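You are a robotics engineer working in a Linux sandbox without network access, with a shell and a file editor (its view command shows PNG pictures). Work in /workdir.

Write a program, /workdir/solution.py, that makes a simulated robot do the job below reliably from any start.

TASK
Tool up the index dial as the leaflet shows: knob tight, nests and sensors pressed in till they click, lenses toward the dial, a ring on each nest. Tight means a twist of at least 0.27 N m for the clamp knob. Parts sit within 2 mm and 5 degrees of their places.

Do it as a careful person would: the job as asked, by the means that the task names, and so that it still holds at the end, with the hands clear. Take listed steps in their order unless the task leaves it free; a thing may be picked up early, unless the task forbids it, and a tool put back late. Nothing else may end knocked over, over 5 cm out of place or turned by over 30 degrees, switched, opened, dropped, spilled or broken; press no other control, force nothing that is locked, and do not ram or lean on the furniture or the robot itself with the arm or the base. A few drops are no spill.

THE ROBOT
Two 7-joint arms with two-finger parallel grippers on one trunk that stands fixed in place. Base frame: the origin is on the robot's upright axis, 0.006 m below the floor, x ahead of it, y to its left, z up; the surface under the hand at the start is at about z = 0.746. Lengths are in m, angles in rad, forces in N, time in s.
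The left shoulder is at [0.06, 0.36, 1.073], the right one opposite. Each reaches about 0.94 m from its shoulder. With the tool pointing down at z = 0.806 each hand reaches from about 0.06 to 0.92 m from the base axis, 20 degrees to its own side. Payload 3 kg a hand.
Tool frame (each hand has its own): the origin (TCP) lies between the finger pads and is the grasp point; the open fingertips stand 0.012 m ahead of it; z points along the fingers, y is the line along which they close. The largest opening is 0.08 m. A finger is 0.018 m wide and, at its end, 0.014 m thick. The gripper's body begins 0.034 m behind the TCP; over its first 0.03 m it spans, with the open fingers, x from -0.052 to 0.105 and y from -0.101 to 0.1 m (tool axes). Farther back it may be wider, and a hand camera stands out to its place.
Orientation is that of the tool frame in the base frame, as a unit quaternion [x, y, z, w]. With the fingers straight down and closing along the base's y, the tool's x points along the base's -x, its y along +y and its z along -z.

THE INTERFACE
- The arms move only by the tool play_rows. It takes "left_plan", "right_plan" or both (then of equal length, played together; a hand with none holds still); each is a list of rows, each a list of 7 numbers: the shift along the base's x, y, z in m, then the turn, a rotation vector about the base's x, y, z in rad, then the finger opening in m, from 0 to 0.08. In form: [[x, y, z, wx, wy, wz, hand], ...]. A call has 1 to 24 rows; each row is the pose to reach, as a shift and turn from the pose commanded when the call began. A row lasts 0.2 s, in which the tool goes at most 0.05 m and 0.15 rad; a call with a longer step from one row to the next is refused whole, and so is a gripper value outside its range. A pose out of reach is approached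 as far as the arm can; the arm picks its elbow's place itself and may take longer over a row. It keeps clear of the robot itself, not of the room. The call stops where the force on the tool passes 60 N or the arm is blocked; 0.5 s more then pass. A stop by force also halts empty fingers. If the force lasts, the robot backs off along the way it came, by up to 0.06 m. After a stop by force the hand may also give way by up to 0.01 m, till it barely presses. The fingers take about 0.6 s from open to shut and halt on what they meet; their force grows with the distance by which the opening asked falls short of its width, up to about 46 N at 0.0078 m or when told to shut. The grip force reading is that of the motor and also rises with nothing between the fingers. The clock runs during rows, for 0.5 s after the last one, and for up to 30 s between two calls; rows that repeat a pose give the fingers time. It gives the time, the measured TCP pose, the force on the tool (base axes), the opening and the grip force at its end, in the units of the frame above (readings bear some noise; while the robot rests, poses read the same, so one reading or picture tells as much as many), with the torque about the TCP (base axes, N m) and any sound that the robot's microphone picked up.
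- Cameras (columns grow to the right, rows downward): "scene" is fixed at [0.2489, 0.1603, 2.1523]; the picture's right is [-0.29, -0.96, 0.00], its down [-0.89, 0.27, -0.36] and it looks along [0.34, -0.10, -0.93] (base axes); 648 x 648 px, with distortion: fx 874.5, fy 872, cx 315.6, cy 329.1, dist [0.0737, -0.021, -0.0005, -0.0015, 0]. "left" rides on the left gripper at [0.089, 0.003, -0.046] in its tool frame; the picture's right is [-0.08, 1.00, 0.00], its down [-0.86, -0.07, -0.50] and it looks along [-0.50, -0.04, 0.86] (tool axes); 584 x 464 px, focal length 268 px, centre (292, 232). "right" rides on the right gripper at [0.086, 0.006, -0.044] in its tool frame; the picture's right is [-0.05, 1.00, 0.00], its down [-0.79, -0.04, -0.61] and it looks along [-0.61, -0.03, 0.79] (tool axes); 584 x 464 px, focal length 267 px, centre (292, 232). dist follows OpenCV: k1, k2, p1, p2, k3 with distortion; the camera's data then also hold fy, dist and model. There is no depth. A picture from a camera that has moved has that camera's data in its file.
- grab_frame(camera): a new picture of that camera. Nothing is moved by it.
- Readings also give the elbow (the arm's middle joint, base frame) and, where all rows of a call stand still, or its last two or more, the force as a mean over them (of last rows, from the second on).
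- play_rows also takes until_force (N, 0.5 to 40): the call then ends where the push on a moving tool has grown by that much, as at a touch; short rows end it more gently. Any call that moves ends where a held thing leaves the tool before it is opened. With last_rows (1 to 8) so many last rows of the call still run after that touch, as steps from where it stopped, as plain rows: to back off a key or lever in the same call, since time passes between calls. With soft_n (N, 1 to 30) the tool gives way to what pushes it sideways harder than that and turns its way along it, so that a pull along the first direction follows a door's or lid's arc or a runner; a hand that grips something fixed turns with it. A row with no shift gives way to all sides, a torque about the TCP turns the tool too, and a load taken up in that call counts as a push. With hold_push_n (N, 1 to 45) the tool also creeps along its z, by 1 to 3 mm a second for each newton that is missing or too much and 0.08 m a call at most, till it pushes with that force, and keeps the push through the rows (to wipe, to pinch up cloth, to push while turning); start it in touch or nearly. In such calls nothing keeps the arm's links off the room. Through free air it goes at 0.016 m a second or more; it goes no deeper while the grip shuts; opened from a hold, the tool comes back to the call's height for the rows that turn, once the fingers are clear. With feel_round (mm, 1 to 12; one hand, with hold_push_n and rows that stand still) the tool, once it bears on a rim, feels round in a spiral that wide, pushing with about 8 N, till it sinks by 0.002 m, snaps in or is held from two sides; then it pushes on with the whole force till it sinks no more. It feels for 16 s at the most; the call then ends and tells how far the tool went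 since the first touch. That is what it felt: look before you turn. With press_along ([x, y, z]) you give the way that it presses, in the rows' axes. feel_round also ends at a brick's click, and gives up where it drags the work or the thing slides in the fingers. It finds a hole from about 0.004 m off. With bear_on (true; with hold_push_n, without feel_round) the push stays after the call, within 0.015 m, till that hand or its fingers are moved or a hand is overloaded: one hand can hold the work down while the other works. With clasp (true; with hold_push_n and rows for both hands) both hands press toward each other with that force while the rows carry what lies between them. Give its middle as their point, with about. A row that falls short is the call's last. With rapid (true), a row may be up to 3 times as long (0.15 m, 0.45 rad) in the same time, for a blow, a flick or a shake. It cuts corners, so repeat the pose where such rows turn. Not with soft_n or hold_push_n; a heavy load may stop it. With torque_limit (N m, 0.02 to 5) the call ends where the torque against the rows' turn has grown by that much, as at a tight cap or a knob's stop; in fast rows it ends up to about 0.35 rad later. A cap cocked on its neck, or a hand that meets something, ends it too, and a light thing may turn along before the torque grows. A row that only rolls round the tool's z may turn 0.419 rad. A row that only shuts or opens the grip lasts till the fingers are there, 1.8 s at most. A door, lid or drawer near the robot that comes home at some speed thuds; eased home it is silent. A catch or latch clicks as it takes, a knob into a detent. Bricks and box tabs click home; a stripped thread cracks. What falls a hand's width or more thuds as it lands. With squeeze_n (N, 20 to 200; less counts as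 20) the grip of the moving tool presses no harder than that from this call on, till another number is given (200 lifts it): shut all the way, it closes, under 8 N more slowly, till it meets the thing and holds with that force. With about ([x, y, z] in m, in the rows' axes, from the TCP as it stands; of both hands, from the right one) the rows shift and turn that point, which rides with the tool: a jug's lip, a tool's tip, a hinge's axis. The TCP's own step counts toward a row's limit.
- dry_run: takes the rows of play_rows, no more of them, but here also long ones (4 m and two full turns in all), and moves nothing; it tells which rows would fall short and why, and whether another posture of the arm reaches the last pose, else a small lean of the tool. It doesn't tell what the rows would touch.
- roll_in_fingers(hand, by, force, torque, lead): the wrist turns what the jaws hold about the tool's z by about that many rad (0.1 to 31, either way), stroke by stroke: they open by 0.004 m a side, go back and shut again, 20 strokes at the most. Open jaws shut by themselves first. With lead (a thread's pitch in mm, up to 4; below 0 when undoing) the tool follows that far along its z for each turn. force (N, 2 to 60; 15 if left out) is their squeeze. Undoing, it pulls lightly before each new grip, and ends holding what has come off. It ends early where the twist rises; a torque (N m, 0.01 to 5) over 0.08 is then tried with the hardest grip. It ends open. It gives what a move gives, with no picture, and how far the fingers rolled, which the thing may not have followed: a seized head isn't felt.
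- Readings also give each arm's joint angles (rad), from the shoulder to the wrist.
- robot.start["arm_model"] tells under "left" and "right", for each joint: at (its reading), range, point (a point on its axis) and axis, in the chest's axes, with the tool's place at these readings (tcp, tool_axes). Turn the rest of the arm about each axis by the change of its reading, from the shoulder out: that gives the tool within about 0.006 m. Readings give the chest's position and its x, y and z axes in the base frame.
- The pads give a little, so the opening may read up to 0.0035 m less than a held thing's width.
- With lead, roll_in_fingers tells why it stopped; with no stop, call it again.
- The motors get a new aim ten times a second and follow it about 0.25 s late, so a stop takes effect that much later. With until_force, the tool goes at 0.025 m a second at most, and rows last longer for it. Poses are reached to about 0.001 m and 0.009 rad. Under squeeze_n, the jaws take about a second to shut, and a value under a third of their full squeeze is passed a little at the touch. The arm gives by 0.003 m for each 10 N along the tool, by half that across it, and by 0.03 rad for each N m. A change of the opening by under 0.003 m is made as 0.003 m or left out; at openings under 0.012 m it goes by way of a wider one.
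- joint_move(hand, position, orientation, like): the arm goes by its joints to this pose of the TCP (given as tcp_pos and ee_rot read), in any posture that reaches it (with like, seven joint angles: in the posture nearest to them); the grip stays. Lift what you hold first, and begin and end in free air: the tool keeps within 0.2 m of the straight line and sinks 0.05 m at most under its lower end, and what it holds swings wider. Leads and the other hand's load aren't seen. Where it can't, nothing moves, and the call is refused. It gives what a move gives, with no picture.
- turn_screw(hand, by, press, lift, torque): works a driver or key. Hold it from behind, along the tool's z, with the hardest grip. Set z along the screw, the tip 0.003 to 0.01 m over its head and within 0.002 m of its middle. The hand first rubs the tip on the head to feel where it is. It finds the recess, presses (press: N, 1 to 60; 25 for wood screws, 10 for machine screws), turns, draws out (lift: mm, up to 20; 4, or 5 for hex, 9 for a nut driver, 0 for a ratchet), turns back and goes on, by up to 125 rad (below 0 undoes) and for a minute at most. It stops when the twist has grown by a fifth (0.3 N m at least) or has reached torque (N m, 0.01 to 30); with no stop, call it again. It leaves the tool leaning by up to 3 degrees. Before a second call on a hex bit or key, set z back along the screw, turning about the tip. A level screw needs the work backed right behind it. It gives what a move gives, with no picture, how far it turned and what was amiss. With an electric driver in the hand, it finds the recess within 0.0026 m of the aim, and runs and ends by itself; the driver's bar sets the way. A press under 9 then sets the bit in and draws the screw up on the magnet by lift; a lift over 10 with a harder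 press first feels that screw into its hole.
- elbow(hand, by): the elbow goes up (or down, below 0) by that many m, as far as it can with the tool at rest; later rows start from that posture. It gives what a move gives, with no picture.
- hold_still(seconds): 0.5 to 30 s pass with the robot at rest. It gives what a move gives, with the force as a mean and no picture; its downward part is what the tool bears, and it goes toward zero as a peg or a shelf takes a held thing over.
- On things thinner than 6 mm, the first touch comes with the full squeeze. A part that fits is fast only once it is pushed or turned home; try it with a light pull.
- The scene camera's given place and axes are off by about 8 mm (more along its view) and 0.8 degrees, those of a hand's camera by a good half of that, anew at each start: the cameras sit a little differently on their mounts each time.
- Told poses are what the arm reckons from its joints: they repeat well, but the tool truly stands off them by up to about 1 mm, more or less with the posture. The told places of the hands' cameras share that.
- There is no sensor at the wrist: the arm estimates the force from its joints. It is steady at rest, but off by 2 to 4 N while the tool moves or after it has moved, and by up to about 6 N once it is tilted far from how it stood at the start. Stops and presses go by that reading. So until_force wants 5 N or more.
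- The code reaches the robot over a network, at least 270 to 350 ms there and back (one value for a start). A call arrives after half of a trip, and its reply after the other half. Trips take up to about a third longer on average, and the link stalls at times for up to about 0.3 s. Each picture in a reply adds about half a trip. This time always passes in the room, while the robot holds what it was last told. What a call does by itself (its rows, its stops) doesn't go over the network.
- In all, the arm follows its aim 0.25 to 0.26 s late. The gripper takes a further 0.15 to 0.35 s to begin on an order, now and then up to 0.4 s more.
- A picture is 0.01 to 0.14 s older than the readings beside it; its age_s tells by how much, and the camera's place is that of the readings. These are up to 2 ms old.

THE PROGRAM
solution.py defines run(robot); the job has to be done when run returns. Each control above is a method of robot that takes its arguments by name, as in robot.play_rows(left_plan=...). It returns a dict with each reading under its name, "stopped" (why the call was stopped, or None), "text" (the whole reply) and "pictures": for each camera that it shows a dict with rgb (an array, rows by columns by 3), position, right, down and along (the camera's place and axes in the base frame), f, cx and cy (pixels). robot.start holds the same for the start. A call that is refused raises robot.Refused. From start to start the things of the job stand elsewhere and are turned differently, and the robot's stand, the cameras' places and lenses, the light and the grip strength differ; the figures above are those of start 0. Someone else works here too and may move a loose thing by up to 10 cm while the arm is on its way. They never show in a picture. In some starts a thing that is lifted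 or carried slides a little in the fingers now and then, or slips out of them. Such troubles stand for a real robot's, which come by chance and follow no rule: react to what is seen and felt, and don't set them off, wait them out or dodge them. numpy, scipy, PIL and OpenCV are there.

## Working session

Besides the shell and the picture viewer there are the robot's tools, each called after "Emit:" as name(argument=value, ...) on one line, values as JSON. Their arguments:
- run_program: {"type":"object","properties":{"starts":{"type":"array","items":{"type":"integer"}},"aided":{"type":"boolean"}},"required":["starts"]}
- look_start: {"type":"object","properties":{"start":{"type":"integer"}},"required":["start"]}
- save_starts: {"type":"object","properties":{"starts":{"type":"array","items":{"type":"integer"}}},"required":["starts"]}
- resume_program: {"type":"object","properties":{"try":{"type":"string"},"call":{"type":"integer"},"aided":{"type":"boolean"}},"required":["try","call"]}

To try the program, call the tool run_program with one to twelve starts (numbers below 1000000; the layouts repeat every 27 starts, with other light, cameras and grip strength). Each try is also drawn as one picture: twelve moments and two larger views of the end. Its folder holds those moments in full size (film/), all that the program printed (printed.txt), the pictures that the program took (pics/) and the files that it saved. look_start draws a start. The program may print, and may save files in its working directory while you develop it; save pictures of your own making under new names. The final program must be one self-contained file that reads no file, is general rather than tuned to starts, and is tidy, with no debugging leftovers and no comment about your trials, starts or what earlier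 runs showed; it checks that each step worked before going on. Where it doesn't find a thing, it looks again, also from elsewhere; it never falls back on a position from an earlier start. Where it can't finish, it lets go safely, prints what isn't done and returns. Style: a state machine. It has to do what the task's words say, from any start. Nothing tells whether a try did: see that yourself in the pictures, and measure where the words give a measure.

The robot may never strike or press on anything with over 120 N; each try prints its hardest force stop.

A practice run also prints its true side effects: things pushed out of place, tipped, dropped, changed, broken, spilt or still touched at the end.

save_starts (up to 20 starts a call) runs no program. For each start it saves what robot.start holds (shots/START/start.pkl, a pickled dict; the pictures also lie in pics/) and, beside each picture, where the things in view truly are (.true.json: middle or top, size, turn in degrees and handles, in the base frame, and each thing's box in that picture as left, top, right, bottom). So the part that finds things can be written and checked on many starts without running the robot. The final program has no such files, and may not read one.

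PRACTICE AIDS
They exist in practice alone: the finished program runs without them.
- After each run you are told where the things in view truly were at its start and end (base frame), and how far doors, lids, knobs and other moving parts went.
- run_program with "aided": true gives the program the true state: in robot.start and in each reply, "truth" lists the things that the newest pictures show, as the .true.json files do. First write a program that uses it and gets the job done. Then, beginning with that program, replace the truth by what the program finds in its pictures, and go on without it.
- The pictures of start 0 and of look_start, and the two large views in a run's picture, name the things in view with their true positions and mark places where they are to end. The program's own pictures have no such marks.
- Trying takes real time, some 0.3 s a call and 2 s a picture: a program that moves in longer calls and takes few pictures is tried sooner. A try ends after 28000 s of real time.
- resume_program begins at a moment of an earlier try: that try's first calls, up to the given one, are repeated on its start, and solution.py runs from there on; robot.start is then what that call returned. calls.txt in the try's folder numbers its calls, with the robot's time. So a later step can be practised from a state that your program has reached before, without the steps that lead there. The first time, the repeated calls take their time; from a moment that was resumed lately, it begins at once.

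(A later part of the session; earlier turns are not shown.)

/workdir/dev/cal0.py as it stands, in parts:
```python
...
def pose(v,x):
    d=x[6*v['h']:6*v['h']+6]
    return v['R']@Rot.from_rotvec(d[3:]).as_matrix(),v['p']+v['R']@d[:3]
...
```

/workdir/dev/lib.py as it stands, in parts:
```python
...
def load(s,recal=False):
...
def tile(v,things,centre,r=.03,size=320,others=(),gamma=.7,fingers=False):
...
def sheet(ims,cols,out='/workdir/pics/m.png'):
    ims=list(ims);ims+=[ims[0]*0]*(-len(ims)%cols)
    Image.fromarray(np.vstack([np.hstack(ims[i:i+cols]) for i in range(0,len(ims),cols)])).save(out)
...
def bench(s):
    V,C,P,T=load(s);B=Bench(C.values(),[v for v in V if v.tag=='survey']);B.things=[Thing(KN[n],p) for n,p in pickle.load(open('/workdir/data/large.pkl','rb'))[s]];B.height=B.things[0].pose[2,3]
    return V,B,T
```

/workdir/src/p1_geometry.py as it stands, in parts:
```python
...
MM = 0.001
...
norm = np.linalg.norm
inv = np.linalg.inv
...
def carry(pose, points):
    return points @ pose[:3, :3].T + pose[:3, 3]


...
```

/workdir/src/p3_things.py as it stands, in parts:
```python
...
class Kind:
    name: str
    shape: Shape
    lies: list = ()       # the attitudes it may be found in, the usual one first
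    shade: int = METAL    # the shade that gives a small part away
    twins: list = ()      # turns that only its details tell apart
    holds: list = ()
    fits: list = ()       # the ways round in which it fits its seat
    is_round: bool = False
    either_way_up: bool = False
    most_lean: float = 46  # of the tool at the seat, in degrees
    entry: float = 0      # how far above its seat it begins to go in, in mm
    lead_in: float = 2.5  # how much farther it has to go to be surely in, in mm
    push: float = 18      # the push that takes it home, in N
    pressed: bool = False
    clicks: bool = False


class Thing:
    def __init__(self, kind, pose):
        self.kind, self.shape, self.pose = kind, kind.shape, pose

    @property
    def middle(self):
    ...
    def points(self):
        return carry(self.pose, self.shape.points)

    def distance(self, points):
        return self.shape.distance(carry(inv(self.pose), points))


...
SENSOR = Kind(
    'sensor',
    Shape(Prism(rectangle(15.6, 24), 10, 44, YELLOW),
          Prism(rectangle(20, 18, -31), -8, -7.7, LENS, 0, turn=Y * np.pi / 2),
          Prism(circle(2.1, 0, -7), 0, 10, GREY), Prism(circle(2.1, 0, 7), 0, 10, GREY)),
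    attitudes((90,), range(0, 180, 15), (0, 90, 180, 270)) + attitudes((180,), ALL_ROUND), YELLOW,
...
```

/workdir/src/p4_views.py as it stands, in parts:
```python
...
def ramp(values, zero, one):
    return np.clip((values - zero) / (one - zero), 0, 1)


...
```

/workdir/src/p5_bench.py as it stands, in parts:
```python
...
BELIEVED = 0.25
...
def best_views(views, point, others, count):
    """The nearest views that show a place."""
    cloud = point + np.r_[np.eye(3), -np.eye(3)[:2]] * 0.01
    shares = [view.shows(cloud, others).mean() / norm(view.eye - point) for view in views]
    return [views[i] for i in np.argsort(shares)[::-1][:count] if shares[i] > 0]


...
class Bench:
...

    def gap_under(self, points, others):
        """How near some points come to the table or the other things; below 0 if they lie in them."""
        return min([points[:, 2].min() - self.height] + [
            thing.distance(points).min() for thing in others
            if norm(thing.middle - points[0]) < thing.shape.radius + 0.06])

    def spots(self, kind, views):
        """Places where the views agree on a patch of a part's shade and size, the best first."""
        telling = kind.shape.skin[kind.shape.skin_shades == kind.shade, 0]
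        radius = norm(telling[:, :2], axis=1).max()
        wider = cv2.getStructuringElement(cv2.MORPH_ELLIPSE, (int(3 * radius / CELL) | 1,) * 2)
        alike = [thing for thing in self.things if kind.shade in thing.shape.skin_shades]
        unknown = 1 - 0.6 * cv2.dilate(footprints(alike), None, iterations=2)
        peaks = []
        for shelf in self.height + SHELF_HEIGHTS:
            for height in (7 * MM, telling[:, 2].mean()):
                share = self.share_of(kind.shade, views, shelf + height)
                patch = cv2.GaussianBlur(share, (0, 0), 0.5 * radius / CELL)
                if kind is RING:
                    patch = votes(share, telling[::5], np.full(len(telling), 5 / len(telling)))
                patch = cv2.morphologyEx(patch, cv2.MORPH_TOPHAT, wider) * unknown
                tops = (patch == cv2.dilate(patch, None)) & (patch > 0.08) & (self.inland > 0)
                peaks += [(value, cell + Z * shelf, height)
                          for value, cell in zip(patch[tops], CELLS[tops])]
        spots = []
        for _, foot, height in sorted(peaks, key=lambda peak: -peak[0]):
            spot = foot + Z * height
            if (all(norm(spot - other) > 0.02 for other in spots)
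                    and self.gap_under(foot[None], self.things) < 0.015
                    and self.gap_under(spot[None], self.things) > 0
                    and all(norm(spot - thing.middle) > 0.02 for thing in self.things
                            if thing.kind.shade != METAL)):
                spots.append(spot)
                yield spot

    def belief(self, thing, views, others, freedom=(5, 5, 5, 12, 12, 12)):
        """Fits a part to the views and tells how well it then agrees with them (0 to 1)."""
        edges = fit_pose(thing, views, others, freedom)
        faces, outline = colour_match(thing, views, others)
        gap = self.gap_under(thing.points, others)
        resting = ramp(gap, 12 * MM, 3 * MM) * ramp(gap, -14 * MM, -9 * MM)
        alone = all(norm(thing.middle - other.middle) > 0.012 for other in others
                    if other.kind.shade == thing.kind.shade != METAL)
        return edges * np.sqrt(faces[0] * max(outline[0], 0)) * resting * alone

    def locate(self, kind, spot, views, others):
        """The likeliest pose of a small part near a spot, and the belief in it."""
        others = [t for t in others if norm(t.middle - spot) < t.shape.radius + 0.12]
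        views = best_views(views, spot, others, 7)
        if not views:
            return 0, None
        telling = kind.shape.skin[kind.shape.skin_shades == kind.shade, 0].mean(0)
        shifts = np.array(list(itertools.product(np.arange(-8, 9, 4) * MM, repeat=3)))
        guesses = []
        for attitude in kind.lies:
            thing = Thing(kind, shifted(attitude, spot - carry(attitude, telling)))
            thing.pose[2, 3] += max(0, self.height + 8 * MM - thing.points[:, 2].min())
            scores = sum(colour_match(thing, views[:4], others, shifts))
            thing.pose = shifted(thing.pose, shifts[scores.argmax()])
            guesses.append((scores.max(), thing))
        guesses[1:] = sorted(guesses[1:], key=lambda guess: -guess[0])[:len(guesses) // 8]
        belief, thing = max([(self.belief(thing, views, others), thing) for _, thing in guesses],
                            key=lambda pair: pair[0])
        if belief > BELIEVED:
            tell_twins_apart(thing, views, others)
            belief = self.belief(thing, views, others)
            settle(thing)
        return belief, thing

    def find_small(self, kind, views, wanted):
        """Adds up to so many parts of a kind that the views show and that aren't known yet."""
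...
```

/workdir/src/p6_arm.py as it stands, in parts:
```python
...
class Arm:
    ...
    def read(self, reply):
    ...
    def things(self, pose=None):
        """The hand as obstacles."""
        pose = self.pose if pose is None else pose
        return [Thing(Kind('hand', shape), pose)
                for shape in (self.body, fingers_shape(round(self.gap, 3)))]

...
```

View /workdir/pics/m.png

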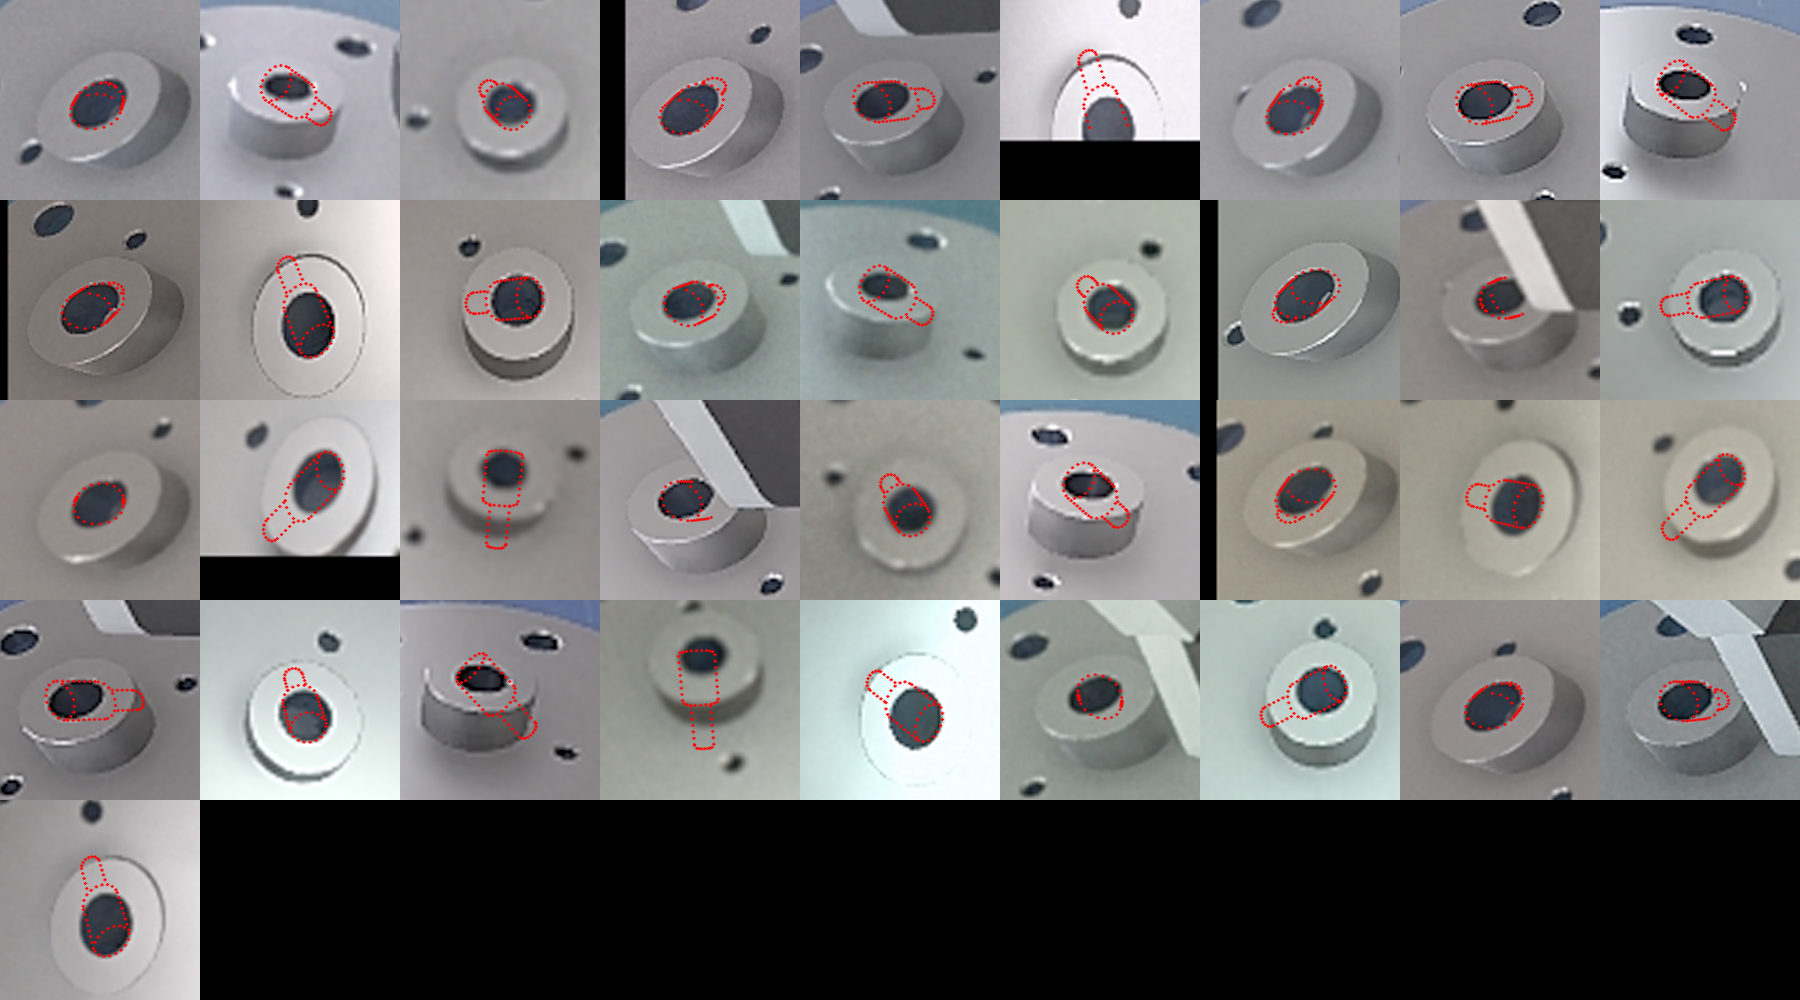

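```bash
cd /workdir && python - <<'E'
import re
p='src/p5_bench.py';s=open(p).read()
s=s.replace('''    def gap_under(self, points, others):
        """How near some points come to the table or the other things; below 0 if they lie in them."""
        return min([points[:, 2].min() - self.height] + [
            thing.distance(points).min() for thing in others
            if norm(thing.middle - points[0]) < thing.shape.radius + 0.06])
''','''    def gaps(self, points, others):
        """How near each point lies to the table or the other things; below 0 inside them."""
        return np.min([points[:, 2] - self.height] + [
            thing.distance(points) for thing in others
            if norm(thing.middle - points[0]) < thing.shape.radius + 0.06], axis=0)
''')
s=s.replace('self.gap_under(foot[None], self.things)','self.gaps(foot[None], self.things)').replace('self.gap_under(spot[None], self.things)','self.gaps(spot[None], self.things)')
s=s.replace('''        gap = self.gap_under(thing.points, others)
        resting = ramp(gap, 12 * MM, 3 * MM) * ramp(gap, -14 * MM, -9 * MM)
''','''        sunk = np.mean(self.gaps(carry(thing.pose, thing.kind.telling), others) < -2 * MM)
        resting = ramp(self.gaps(thing.points, others).min(), 12 * MM, 3 * MM) * ramp(sunk, 0.4, 0.15)
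''')
s=s.replace("telling = kind.shape.skin[kind.shape.skin_shades == kind.shade, 0]\n","telling = kind.telling\n")
s=s.replace("        telling = kind.shape.skin[kind.shape.skin_shades == kind.shade, 0].mean(0)\n","")
s=s.replace("spot - carry(attitude, telling)","spot - carry(attitude, kind.telling.mean(0))")
open(p,'w').write(s)
p='src/p3_things.py';s=open(p).read()
s=s.replace('''    clicks: bool = False

''','''    clicks: bool = False

    @functools.cached_property
    def telling(self):
        """The points that have the shade which gives the part away."""
        return self.shape.skin[self.shape.skin_shades == self.shade, 0]

''',1)
open(p,'w').write(s)
E
cd dev && python t13.py "[54,55,60,67,72,74,57,78]"; cat > t16.py <<'E'
from lib import *
ims=[]
for s,name in ((72,'ring sensor'),(74,'ring sensor')):
    V,B,T=bench(s);V=[v for v in V if v.tag!='hover']
    for a in T:
        if a['name']==name:
            c=np.array(a['centre']);q,t=B.locate(SENSOR,c,V,B.things);print(s,a,q,(t.middle-c)*1000,t.pose[2,:3])
            ims+=[tile(v,[t],c,.05,250) for v in best_views(V,c,B.things,7)]
sheet(ims,7)
E
python t16.py
```

```text
54 | r 0.59 #0 (0.00) | s 0.35 #1 (0.06) | w 0.64 #0 (0.00) | k 0.47 #2 (0.13) | n 0.26 #1 (0.00) | d 0.50 #2 (0.05) [0 1.0] [-0 1.0] e 1.9 sample ring 17s
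55 | r 0.60 #0 (0.00) | s 0.39 #1 (0.06) | w 0.66 #0 (0.00) | k 0.59 #0 (0.00) | n 0.39 #4 (0.13) | d 0.47 #1 (0.07) [23 0.0] [-1 1.0] e 1.9 sample ring 17s
60 | r 0.61 #0 (0.00) | s 0.36 #0 (0.00) | w 0.37 #0 (0.00) | k 0.46 #0 (0.00) | n 0.43 #0 (0.00) | d 0.35 #5 (0.08) [-1 1.0] [-0 1.0] e 2.1 clamp knob 14s
67 | r 0.53 #0 (0.00) | s 0.42 #1 (0.06) | w 0.71 #0 (0.00) | k 0.62 #0 (0.00) | n 0.40 #20 (0.11)! | d 0.61 #1 (0.00) [-0 1.0] [83 0.0] e 3.1 clamp knob 22s
72 | r 0.55 #0 (0.00) | s 0.41 #17 (0.23)! | w 0.50 #1 (0.13) | k 0.56 #0 (0.00) | n 0.28 #7 (0.17) | d 0.46 #3 (0.09) [-2 1.0] [108 1.0] e 73.5 ring sensor 33s
74 | r 0.50 #0 (0.00) | s 0.51 #16 (0.21)! | w 0.65 #0 (0.00) | k 0.54 #0 (0.00) | n 0.32 #1 (0.01) | d 0.47 #0 (0.00) [0 1.0] [57 1.0] e 84.5 ring sensor 28s
57 | r 0.55 #0 (0.00) | s 0.41 #1 (0.06) | w 0.68 #0 (0.00) | k 0.48 #2 (0.10) | n 0.28 #17 (0.11) | d 0.60 #1 (0.00) [-0 1.0] [1 1.0] e 2.0 clamp knob 24s
78 | r 0.63 #0 (0.00) | s 0.46 #1 (0.05) | w 0.45 #0 (0.00) | k 0.52 #0 (0.00) | n 0.37 #0 (0.00) | d 0.54 #2 (0.09) [-0 1.0] [0 1.0] e 3.4 clamp knob 15s
72 {'name': 'ring sensor', 'centre': [0.524, 0.4, 0.752], 'size': [0.024, 0.016, 0.044], 'yaw': 109.0, 'tilt': 90, 'foot_top_z': [0.744, 0.76]} 0.4060651538648652 [ 0.39  0.66 -0.55] [ 1. -0.  0.]
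72 {'name': 'ring sensor', 'centre': [0.466, 0.356, 0.752], 'size': [0.024, 0.016, 0.044], 'yaw': -1.0, 'tilt': 90, 'foot_top_z': [0.744, 0.76]} 0.2257737179413639 [-0.46 -9.76 -0.45] [1.   0.03 0.02]
74 {'name': 'ring sensor', 'centre': [0.381, 0.346, 0.748], 'size': [0.024, 0.016, 0.044], 'yaw': 71.0, 'tilt': 90, 'foot_top_z': [0.74, 0.756]} 0.5072880307483941 [0.28 0.53 0.67] [ 1. -0. -0.]
74 {'name': 'ring sensor', 'centre': [0.38, 0.262, 0.748], 'size': [0.024, 0.016, 0.044], 'yaw': 14.0, 'tilt': 90, 'foot_top_z': [0.74, 0.756]} 0.21216836296425698 [ 2.11 -8.69  0.8 ] [1. 0. 0.]
```

View /workdir/pics/m.png

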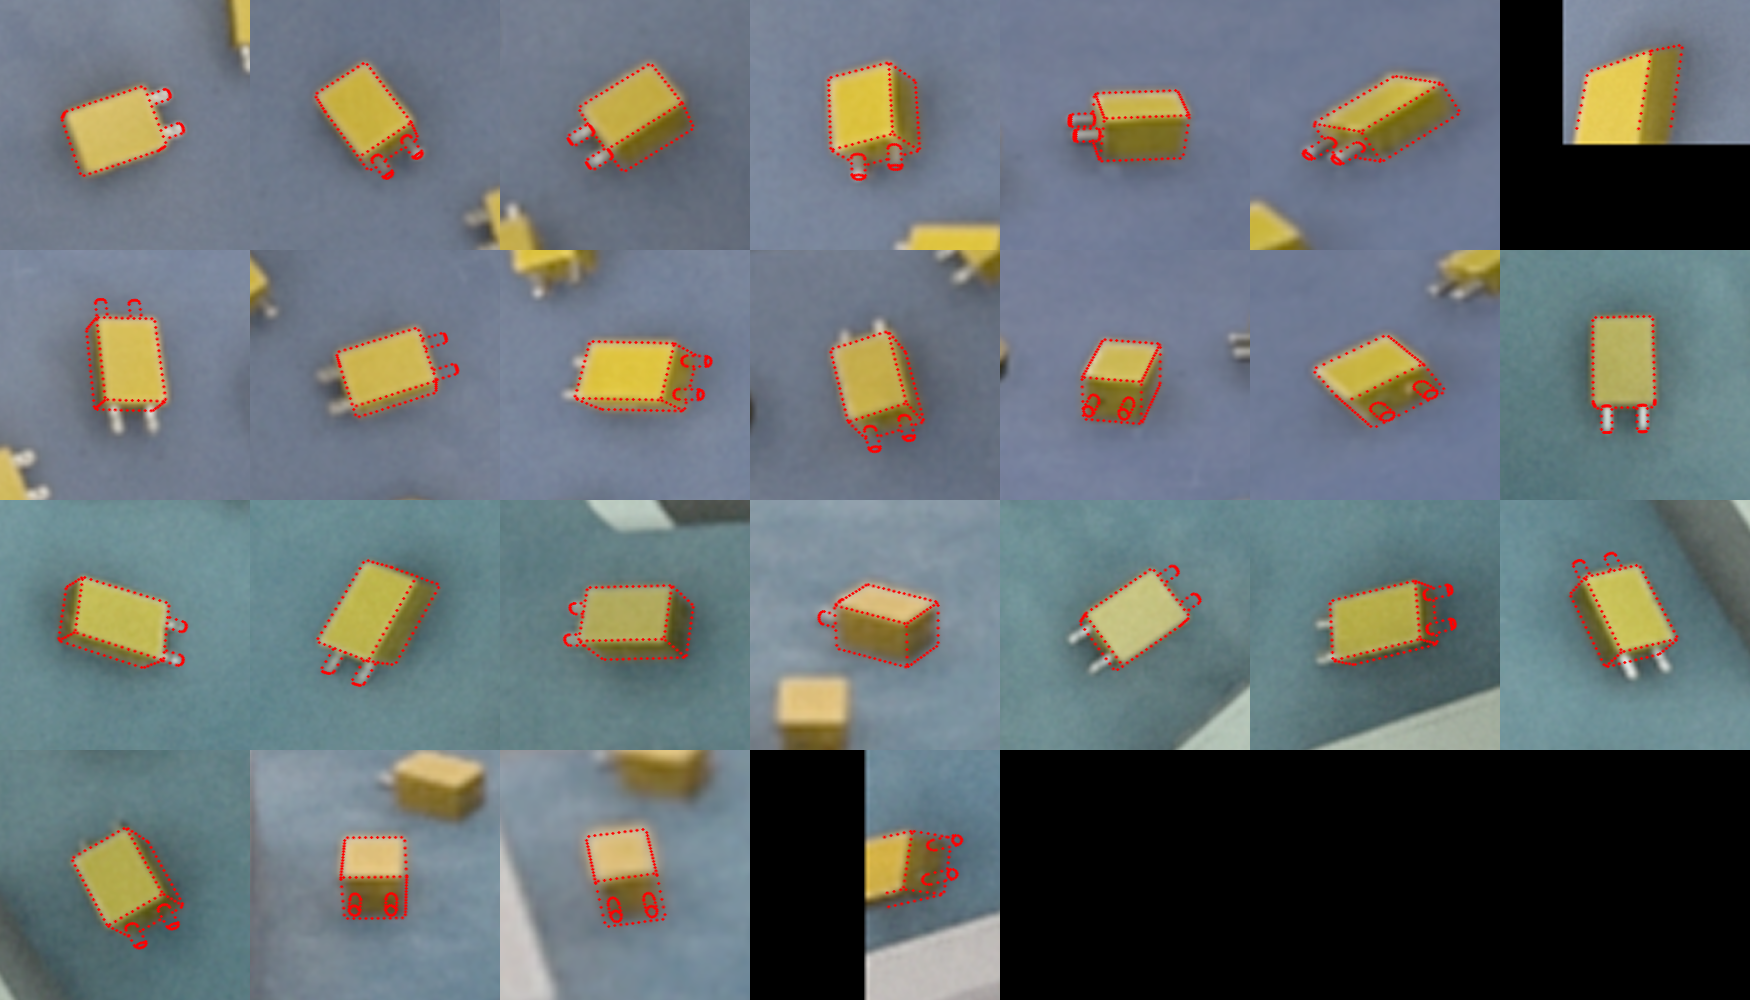

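```bash
cd /workdir && sed -i 's/        if belief > BELIEVED:\n            tell_twins/XX/' src/p5_bench.py && python - <<'E'
p='src/p5_bench.py';s=open(p).read()
s=s.replace('''        if belief > BELIEVED:
            tell_twins''','''        if belief > BELIEVED / 2:
            tell_twins''')
open(p,'w').write(s)
E
cd dev; cat > t16.py <<'E'
from lib import *
ims=[]
for s in (67,57,72):
    V,B,T=bench(s);V=[v for v in V if v.tag!='hover']
    for k,n in((RING,6),(SENSOR,2),(WASHER,1),(KNOB,1)): B.find_small(k,V,n)
    n=0
    for i,p in enumerate(itertools.islice(B.spots(NEST,V),40)):
        q,t=B.locate(NEST,p,V,B.things)
        print(s,i,round(q,2),carry(inv(B.things[0].pose),p)*1000,min(B.things,key=lambda o:o.distance(p[None])[0]).kind.name)
        if q>BELIEVED:
            B.things.append(t);n+=1
            if n==6: ims+=[tile(v,[t],t.middle,.05,250) for v in best_views(V,t.middle,B.things[:-1],7)];break
sheet(ims,7)
E
python t16.py
```

```text
67 0 0.48 [ 102.9 -410.5    7. ] ring tray
67 1 0.43 [ -67.92 -402.73    7.  ] nest tray
67 2 0.5 [-121.59    2.13    7.  ] indexer
67 3 0.06 [348.4  629.42  23.77] knob
67 4 0.4 [ -76.91 -336.25    7.  ] nest tray
67 5 0.06 [ 494.67 -512.41   18.  ] leaflet
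67 6 0.04 [ 489.77 -488.16   18.  ] leaflet
67 7 0.45 [-159.32 -167.34    7.  ] nest tray
67 8 0.11 [  91.73 -391.97   31.  ] nest
67 9 0.02 [ 478.87 -463.64   23.77] leaflet
67 10 0.05 [ 489.09 -569.21   23.77] leaflet
67 11 0.03 [-47.33 314.07  23.77] rack
67 12 0.07 [242.68 285.87  36.77] knob
67 13 0.01 [286.41 322.92   7.  ] knob
67 14 0.08 [ 495.22 -368.28   18.  ] leaflet
67 15 0.01 [ 481.19 -412.69   23.77] leaflet
67 16 0.04 [ -66.83 -378.76   31.  ] nest
67 17 0.03 [276.61 635.69  12.77] knob
67 18 0.0 [94.6   1.3  12.77] indexer
67 19 0.07 [110.54 219.8   18.  ] dial plate
67 20 0.04 [108.37 237.92  31.  ] dial plate
67 21 0.1 [496.74 259.3   18.  ] leaflet
67 22 0.0 [267.6   41.48  31.  ] leaflet
67 23 0.11 [488.56 211.62  23.77] leaflet
67 24 0.03 [261.08 624.38  23.77] knob
67 25 0.36 [ 30.3  -91.87   7.  ] indexer
57 0 0.42 [  30.26 -383.62    7.  ] ring tray
57 1 0.03 [ 480.62 -547.67   18.  ] leaflet
57 2 0.39 [ -35.81 -347.76    7.  ] nest tray
57 3 0.45 [191.44   3.72   7.  ] indexer
57 4 0.01 [190.12 621.72  23.77] dial plate
57 5 0.41 [-144.54   -6.      7.  ] washer
57 6 0.02 [214.62 390.77  23.77] dial plate
57 7 0.03 [ 31.1  630.38  23.77] dial plate
57 8 0.0 [  24.23 -368.64   23.77] nest
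57 9 0.03 [-24.94 180.26  23.77] rack
57 10 0.33 [ 32.66 -98.62   7.  ] indexer
57 11 0.06 [173.44   3.68  31.  ] nest
57 12 0.04 [101.44   3.53  18.  ] indexer
57 13 0.01 [ 480.35 -421.67   23.77] leaflet
57 14 0.04 [ 480.44 -463.67   23.77] leaflet
57 15 0.02 [ 94.92 246.51  31.  ] dial plate
57 16 0.0 [266.32  60.88  31.  ] leaflet
57 17 0.03 [229.6 396.8   7. ] dial plate
57 18 0.06 [ -38.85 -329.77   31.  ] nest
57 19 0.03 [478.93 241.33  23.77] leaflet
57 20 0.11 [ 23.63 -86.64  31.  ] nest
57 21 0.04 [ 480.16 -331.67   23.77] leaflet
57 22 0.28 [-180.16 -186.07    7.  ] nest tray
72 0 0.4 [ 109.97 -361.86    7.  ] ring tray
72 1 0.37 [   5.21 -411.12    7.  ] nest tray
72 2 0.35 [-120.84   51.69    7.  ] indexer
72 3 0.34 [-111.47  -88.07    7.  ] indexer
72 4 0.07 [ 103.23 -340.03   31.  ] nest
72 5 0.28 [158.37  67.43   7.  ] indexer
72 6 0.06 [223.35 368.27  36.77] knob
72 7 0.06 [   4.44 -389.92   31.  ] nest
72 8 0.03 [-45.06 254.85  23.77] rack
72 9 0.01 [263.56 406.25   7.  ] knob
72 10 0.19 [87.83 -0.53 12.77] indexer
72 11 0.02 [100.96 209.25  31.  ] dial plate
72 12 0.36 [ 24.04 -90.32   7.  ] indexer
```

View /workdir/pics/m.png

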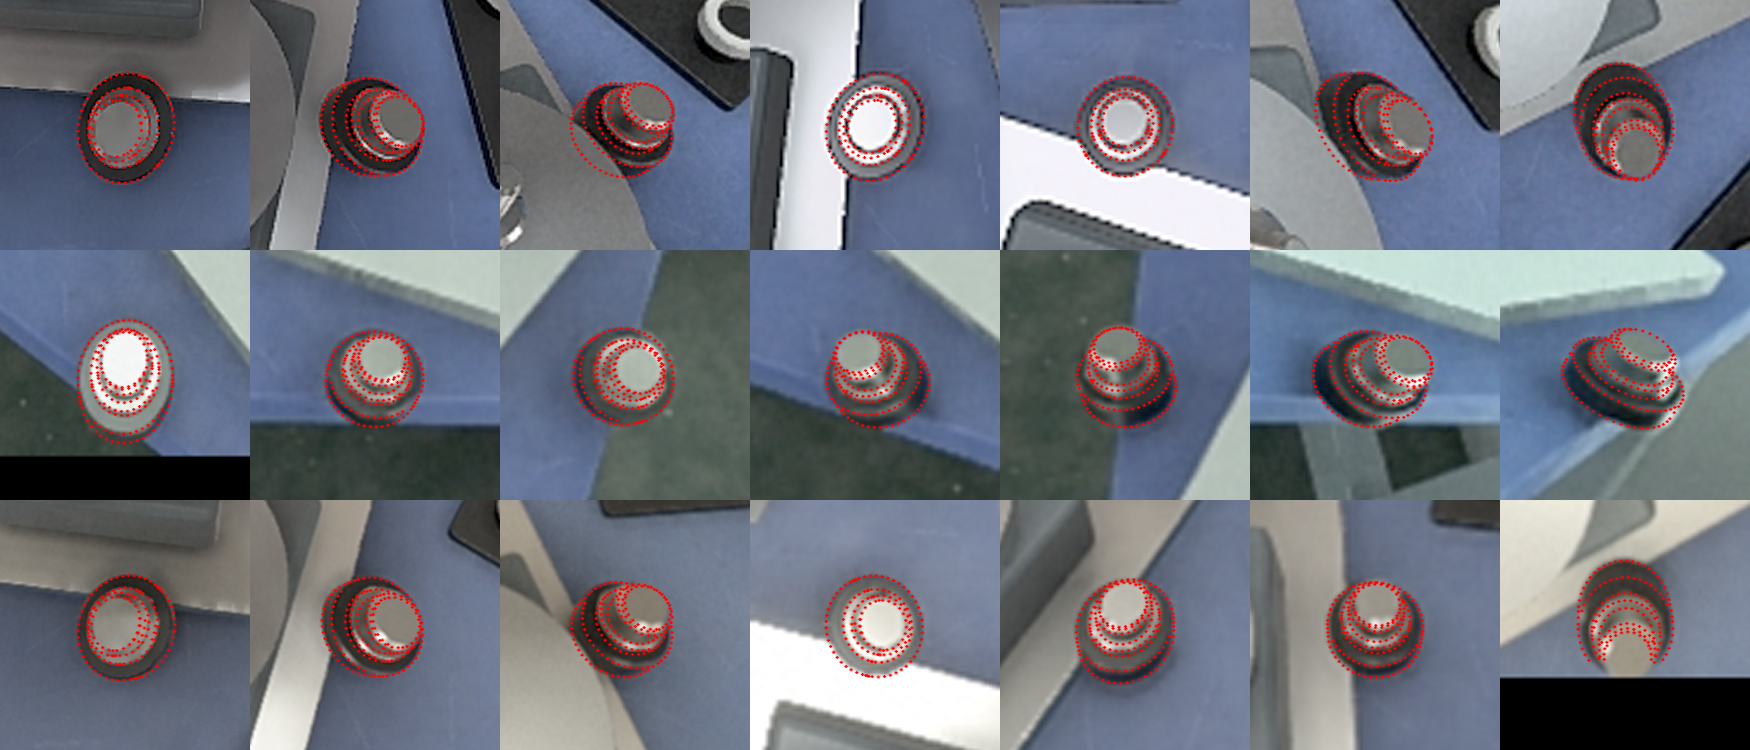

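```bash
cd /workdir && python - <<'E'
import json,glob,pickle
for s in (3,30):
    T=json.load(open(glob.glob(f'shots/{s}/pics/*scene*.true.json')[0]))
    T=T if isinstance(T,list) else T.get('things',T)
    print(s,[(t['name'][-6:],t.get('centre',t.get('middle')),t.get('yaw'),t.get('tilt')) for t in T if 'sample' not in t['name']])
D=pickle.load(open('data/s57.pkl','rb'));print([(t['name'][-6:],t['centre'],t['yaw'],t['tilt']) for t in D['start']['truth'] if 'sample' not in t['name']])
print({k:v for k,v in D['start'].items() if k not in('pictures','truth','left','right','scene','arm_model')})
print(D['log'][3][2])
E
ls dev/e5 runs | head -60; grep -h -i "feel\|felt" runs/00*/printed.txt | cut -c1-600 | head -5
```

```text
3 [(' plate', [0.769, 0.297, 0.748], -80.0, 0), (' dowel', [0.88, 0.436, 0.754], 118.0, 0), (' dowel', [0.642, 0.228, 0.754], 36.0, 0), ('washer', [0.541, 0.119, 0.74], -136.0, 0), ('sensor', [0.865, 0.141, 0.743], -7.0, 90), ('sensor', [0.644, -0.024, 0.753], 83.0, 90), ('p knob', [0.505, 0.187, 0.75], -41.0, 0), ('g nest', [0.701, -0.338, 0.753], -22.0, 0), ('g nest', [0.706, -0.052, 0.753], 173.0, 0), ('g nest', [0.863, 0.051, 0.753], 22.0, 0)]
30 [(' plate', [0.769, 0.296, 0.748], -80.0, 0), (' dowel', [0.88, 0.435, 0.754], 118.0, 0), (' dowel', [0.642, 0.227, 0.754], 36.0, 0), ('washer', [0.541, 0.119, 0.74], -136.0, 0), ('sensor', [0.865, 0.141, 0.743], -7.0, 90), ('sensor', [0.644, -0.024, 0.753], 83.0, 90), ('p knob', [0.505, 0.187, 0.75], -41.0, 0), ('g nest', [0.701, -0.338, 0.753], -22.0, 0), ('g nest', [0.706, -0.052, 0.753], 173.0, 0), ('g nest', [0.863, 0.051, 0.753], 22.0, 0)]
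[(' plate', [0.769, 0.296, 0.748], -80.0, 0), (' dowel', [0.88, 0.435, 0.754], 118.0, 0), (' dowel', [0.642, 0.227, 0.754], 36.0, 0), ('washer', [0.541, 0.119, 0.74], -136.0, 0), ('sensor', [0.865, 0.141, 0.743], -7.0, 90), ('sensor', [0.644, -0.024, 0.753], 83.0, 90), ('p knob', [0.505, 0.187, 0.75], -41.0, 0), ('g nest', [0.701, -0.338, 0.753], -22.0, 0), ('g nest', [0.706, -0.052, 0.753], 173.0, 0), ('g nest', [0.863, 0.051, 0.753], 22.0, 0)]
{'stopped': None, 'text': 't: 0.0\nleft_tcp_pos: [0.5927, 0.3265, 1.0835]\nleft_ee_rot: [0.0, 1.0, 0.0, 0.001]\nleft_wrist_force: [0.0, 0.0, 0.0]\nleft_torque: [0.0, 0.0, 0.0]\nleft_finger_gap: 0.0799\nleft_gripper_force: 0.0\nleft_joint angles: [0.054, -0.051, 0.009, 2.096, 0.0, 1.094, 0.061]\nleft_elbow: [0.126, 0.356, 1.3928]\nright_tcp_pos: [0.6523, -0.2346, 1.1138]\nright_ee_rot: [0.0, 1.0, 0.0, 0.0]\nright_wrist_force: [0.0, 0.0, 0.0]\nright_torque: [0.0, 0.0, 0.0]\nright_finger_gap: 0.0799\nright_gripper_force: 0.1\nright_joint angles: [0.133, 0.148, 0.082, 1.77, -0.014, 1.225, 0.216]\nright_elbow: [0.1858, -0.3361, 1.373]\nchest position: [-0.0002, -0.0, 1.0731]\nchest axes: [[1.0, 0.0, 0.0], [0.0, 1.0, 0.0], [0.0, 0.0, 1.0]]', 't': 0.0, 'left_tcp_pos': [0.5927, 0.3265, 1.0835], 'left_ee_rot': [0.0, 1.0, 0.0, 0.001], 'left_wrist_force': [0.0, 0.0, 0.0], 'left_torque': [0.0, 0.0, 0.0], 'left_finger_gap': 0.0799, 'left_gripper_force': 0.0, 'left_joint angles': [0.054, -0.051, 0.009, 2.096, 0.0, 1.094, 0.061], 'left_elbow': [0.126, 0.356, 1.3928], 'right_tcp_pos': [0.6523, -0.2346, 1.1138], 'right_ee_rot': [0.0, 1.0, 0.0, 0.0], 'right_wrist_force': [0.0, 0.0, 0.0], 'right_torque': [0.0, 0.0, 0.0], 'right_finger_gap': 0.0799, 'right_gripper_force': 0.1, 'right_joint angles': [0.133, 0.148, 0.082, 1.77, -0.014, 1.225, 0.216],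 'right_elbow': [0.1858, -0.3361, 1.373], 'chest position': [-0.0002, -0.0, 1.0731], 'chest axes': [[1.0, 0.0, 0.0], [0.0, 1.0, 0.0], [0.0, 0.0, 1.0]]}
{'stopped': None, 'text': "t: 18.1\nleft_tcp_pos: [0.4875, 0.2426, 1.0832]\nleft_ee_rot: [0.263, 0.954, -0.062, 0.131]\nleft_wrist_force: [-1.4, -3.4, -1.2]\nleft_torque: [0.6, -0.14, 0.13]\nleft_finger_gap: 0.0799\nleft_gripper_force: 0.1\nleft_joint angles: [0.215, -0.452, 0.017, 2.58, 0.204, 0.766, -0.435]\nleft_elbow: [-0.0029, 0.3721, 1.3929]\nright_tcp_pos: [0.2805, -0.6203, 1.0802]\nright_ee_rot: [0.0, 1.0, 0.0, 0.0]\nright_wrist_force: [-0.5, -2.6, -1.6]\nright_torque: [0.23, -0.12, -0.01]\nright_finger_gap: 0.0799\nright_gripper_force: 0.1\nright_joint angles: [-0.34, -0.745, -0.469, 2.655, -0.337, 1.197, -0.569]\nright_elbow: [-0.1041, -0.3422, 1.355]\nleft joints allow a turn about the tool's z of: [4.189, -3.142]\nchest position: [-0.0003, -0.0, 1.0731]\nchest axes: [[1.0, 0.0, 0.0001], [0.0, 1.0, 0.0], [-0.0001, 0.0, 1.0]]", 't': 18.1, 'left_tcp_pos': [0.4875, 0.2426, 1.0832], 'left_ee_rot': [0.263, 0.954, -0.062, 0.131], 'left_wrist_force': [-1.4, -3.4, -1.2], 'left_torque': [0.6, -0.14, 0.13], 'left_finger_gap': 0.0799, 'left_gripper_force': 0.1, 'left_joint angles': [0.215, -0.452, 0.017, 2.58, 0.204, 0.766, -0.435], 'left_elbow': [-0.0029, 0.3721, 1.3929], 'right_tcp_pos': [0.2805, -0.6203, 1.0802], 'right_ee_rot': [0.0, 1.0, 0.0, 0.0], 'right_wrist_force': [-0.5, -2.6, -1.6], 'right_torque': [0.23, -0.12, -0.01], 'right_finger_gap': 0.0799, 'right_gripper_force': 0.1, 'right_joint angles': [-0.34, -0.745, -0.469, 2.655, -0.337, 1.197, -0.569], 'right_elbow': [-0.1041, -0.3422, 1.355], "left joints allow a turn about the tool's z of": [4.189, -3.142], 'chest position': [-0.0003, -0.0, 1.0731], 'chest axes':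 [[1.0, 0.0, 0.0001], [0.0, 1.0, 0.0], [-0.0001, 0.0, 1.0]], 'truth': [{'name': 'dial plate', 'centre': [0.769, 0.296, 0.748], 'size': [0.19, 0.19, 0.026], 'yaw': -80.0, 'tilt': 0, 'foot_top_z': [0.735, 0.761]}, {'name': 'pull dowel', 'centre': [0.88, 0.435, 0.754], 'size': [0.014, 0.014, 0.038], 'yaw': 118.0, 'tilt': 0, 'foot_top_z': [0.735, 0.773]}, {'name': 'pull dowel', 'centre': [0.642, 0.227, 0.754], 'size': [0.014, 0.014, 0.038], 'yaw': 36.0, 'tilt': 0, 'foot_top_z': [0.735, 0.773]}, {'name': 'thick washer', 'centre': [0.541, 0.119, 0.74], 'size': [0.034, 0.034, 0.009], 'yaw': -136.0, 'tilt': 0, 'foot_top_z': [0.735, 0.744]}, {'name': 'sample ring', 'centre': [0.762, -0.121, 0.755], 'size': [0.032, 0.032, 0.007], 'yaw': 13.0, 'tilt': 0, 'foot_top_z': [0.751, 0.758]}, {'name': 'sample ring', 'centre': [0.816, -0.146, 0.755], 'size': [0.032, 0.032, 0.007], 'yaw': -115.0, 'tilt': 0, 'foot_top_z': [0.751, 0.758]}, {'name': 'sample ring', 'centre': [0.738, -0.174, 0.755], 'size': [0.032, 0.032, 0.007], 'yaw': -145.0, 'tilt': 0, 'foot_top_z': [0.751, 0.758]}, {'name': 'sample ring', 'centre': [0.792, -0.199, 0.755], 'size': [0.032, 0.032, 0.007], 'yaw': -26.0, 'tilt': 0, 'foot_top_z': [0.751, 0.758]}, {'name': 'sample ring', 'centre': [0.713, -0.226, 0.755], 'size': [0.032, 0.032, 0.007], 'yaw': 141.0, 'tilt': 0, 'foot_top_z': [0.751, 0.758]}, {'name': 'sample ring', 'centre': [0.768, -0.252, 0.755], 'size': [0.032, 0.032, 0.007], 'yaw': -115.0, 'tilt': 0, 'foot_top_z': [0.751, 0.758]}, {'name': 'ring sensor', 'centre': [0.865, 0.141, 0.743], 'size': [0.024, 0.016, 0.044], 'yaw': -7.0, 'tilt': 90, 'foot_top_z': [0.735, 0.751]}, {'name': 'ring sensor', 'centre': [0.644, -0.024, 0.753], 'size': [0.024, 0.016, 0.044], 'yaw': 83.0, 'tilt': 90, 'foot_top_z': [0.745, 0.761]},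 {'name': 'clamp knob', 'centre': [0.505, 0.187, 0.75], 'size': [0.037, 0.038, 0.029], 'yaw': -41.0, 'tilt': 0, 'foot_top_z': [0.735, 0.764]}, {'name': 'ring nest', 'centre': [0.701, -0.338, 0.753], 'size': [0.038, 0.038, 0.034], 'yaw': -22.0, 'tilt': 0, 'foot_top_z': [0.735, 0.77]}, {'name': 'ring nest', 'centre': [0.706, -0.052, 0.753], 'size': [0.038, 0.038, 0.034], 'yaw': 173.0, 'tilt': 0, 'foot_top_z': [0.735, 0.77]}, {'name': 'ring nest', 'centre': [0.863, 0.051, 0.753], 'size': [0.038, 0.038, 0.034], 'yaw': 22.0, 'tilt': 0, 'foot_top_z': [0.735, 0.77]}]}
dev/e5:
00.png
01.png
02.png
03.png
04.png
05.png
06.png
07.png
08.png
09.png
10.png
100.png
101.png
102.png
103.png
104.png
105.png
106.png
107.png
108.png
109.png
11.png
110.png
111.png
112.png
113.png
114.png
115.png
116.png
117.png
118.png
119.png
12.png
120.png
121.png
122.png
123.png
124.png
125.png
126.png
127.png
128.png
129.png
13.png
130.png
131.png
14.png
15.png
16.png
17.png
18.png
19.png
20.png
21.png
22.png
23.png
24.png
25.png
26.png
feel 71.5 [ 0.4119 -0.0362  0.828 ] F [-2.2, -0.6, 9.6] T [-0.15, -0.12, 0.02] gap 0.0127 64.7 {'the left tool went since the first touch': [0.0026, 0.004, -0.0065]}
feel 107.8 [ 0.4888 -0.0481  0.8273] F [0.9, 0.7, 1.1] T [0.02, -0.03, 0.02] gap 0.0127 64.2 {'stopped': 'stopped in row 10 (left hand): it sank and bears again, or is held from two sides; the commanded pose is now the measured one', 'the left tool went since the first touch': [-0.0021, -0.0041, -0.0084], 'stopped in row 10 (left hand)': 'it sank and bears again, or is held from two sides; the commanded pose is now the measured one'}
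```

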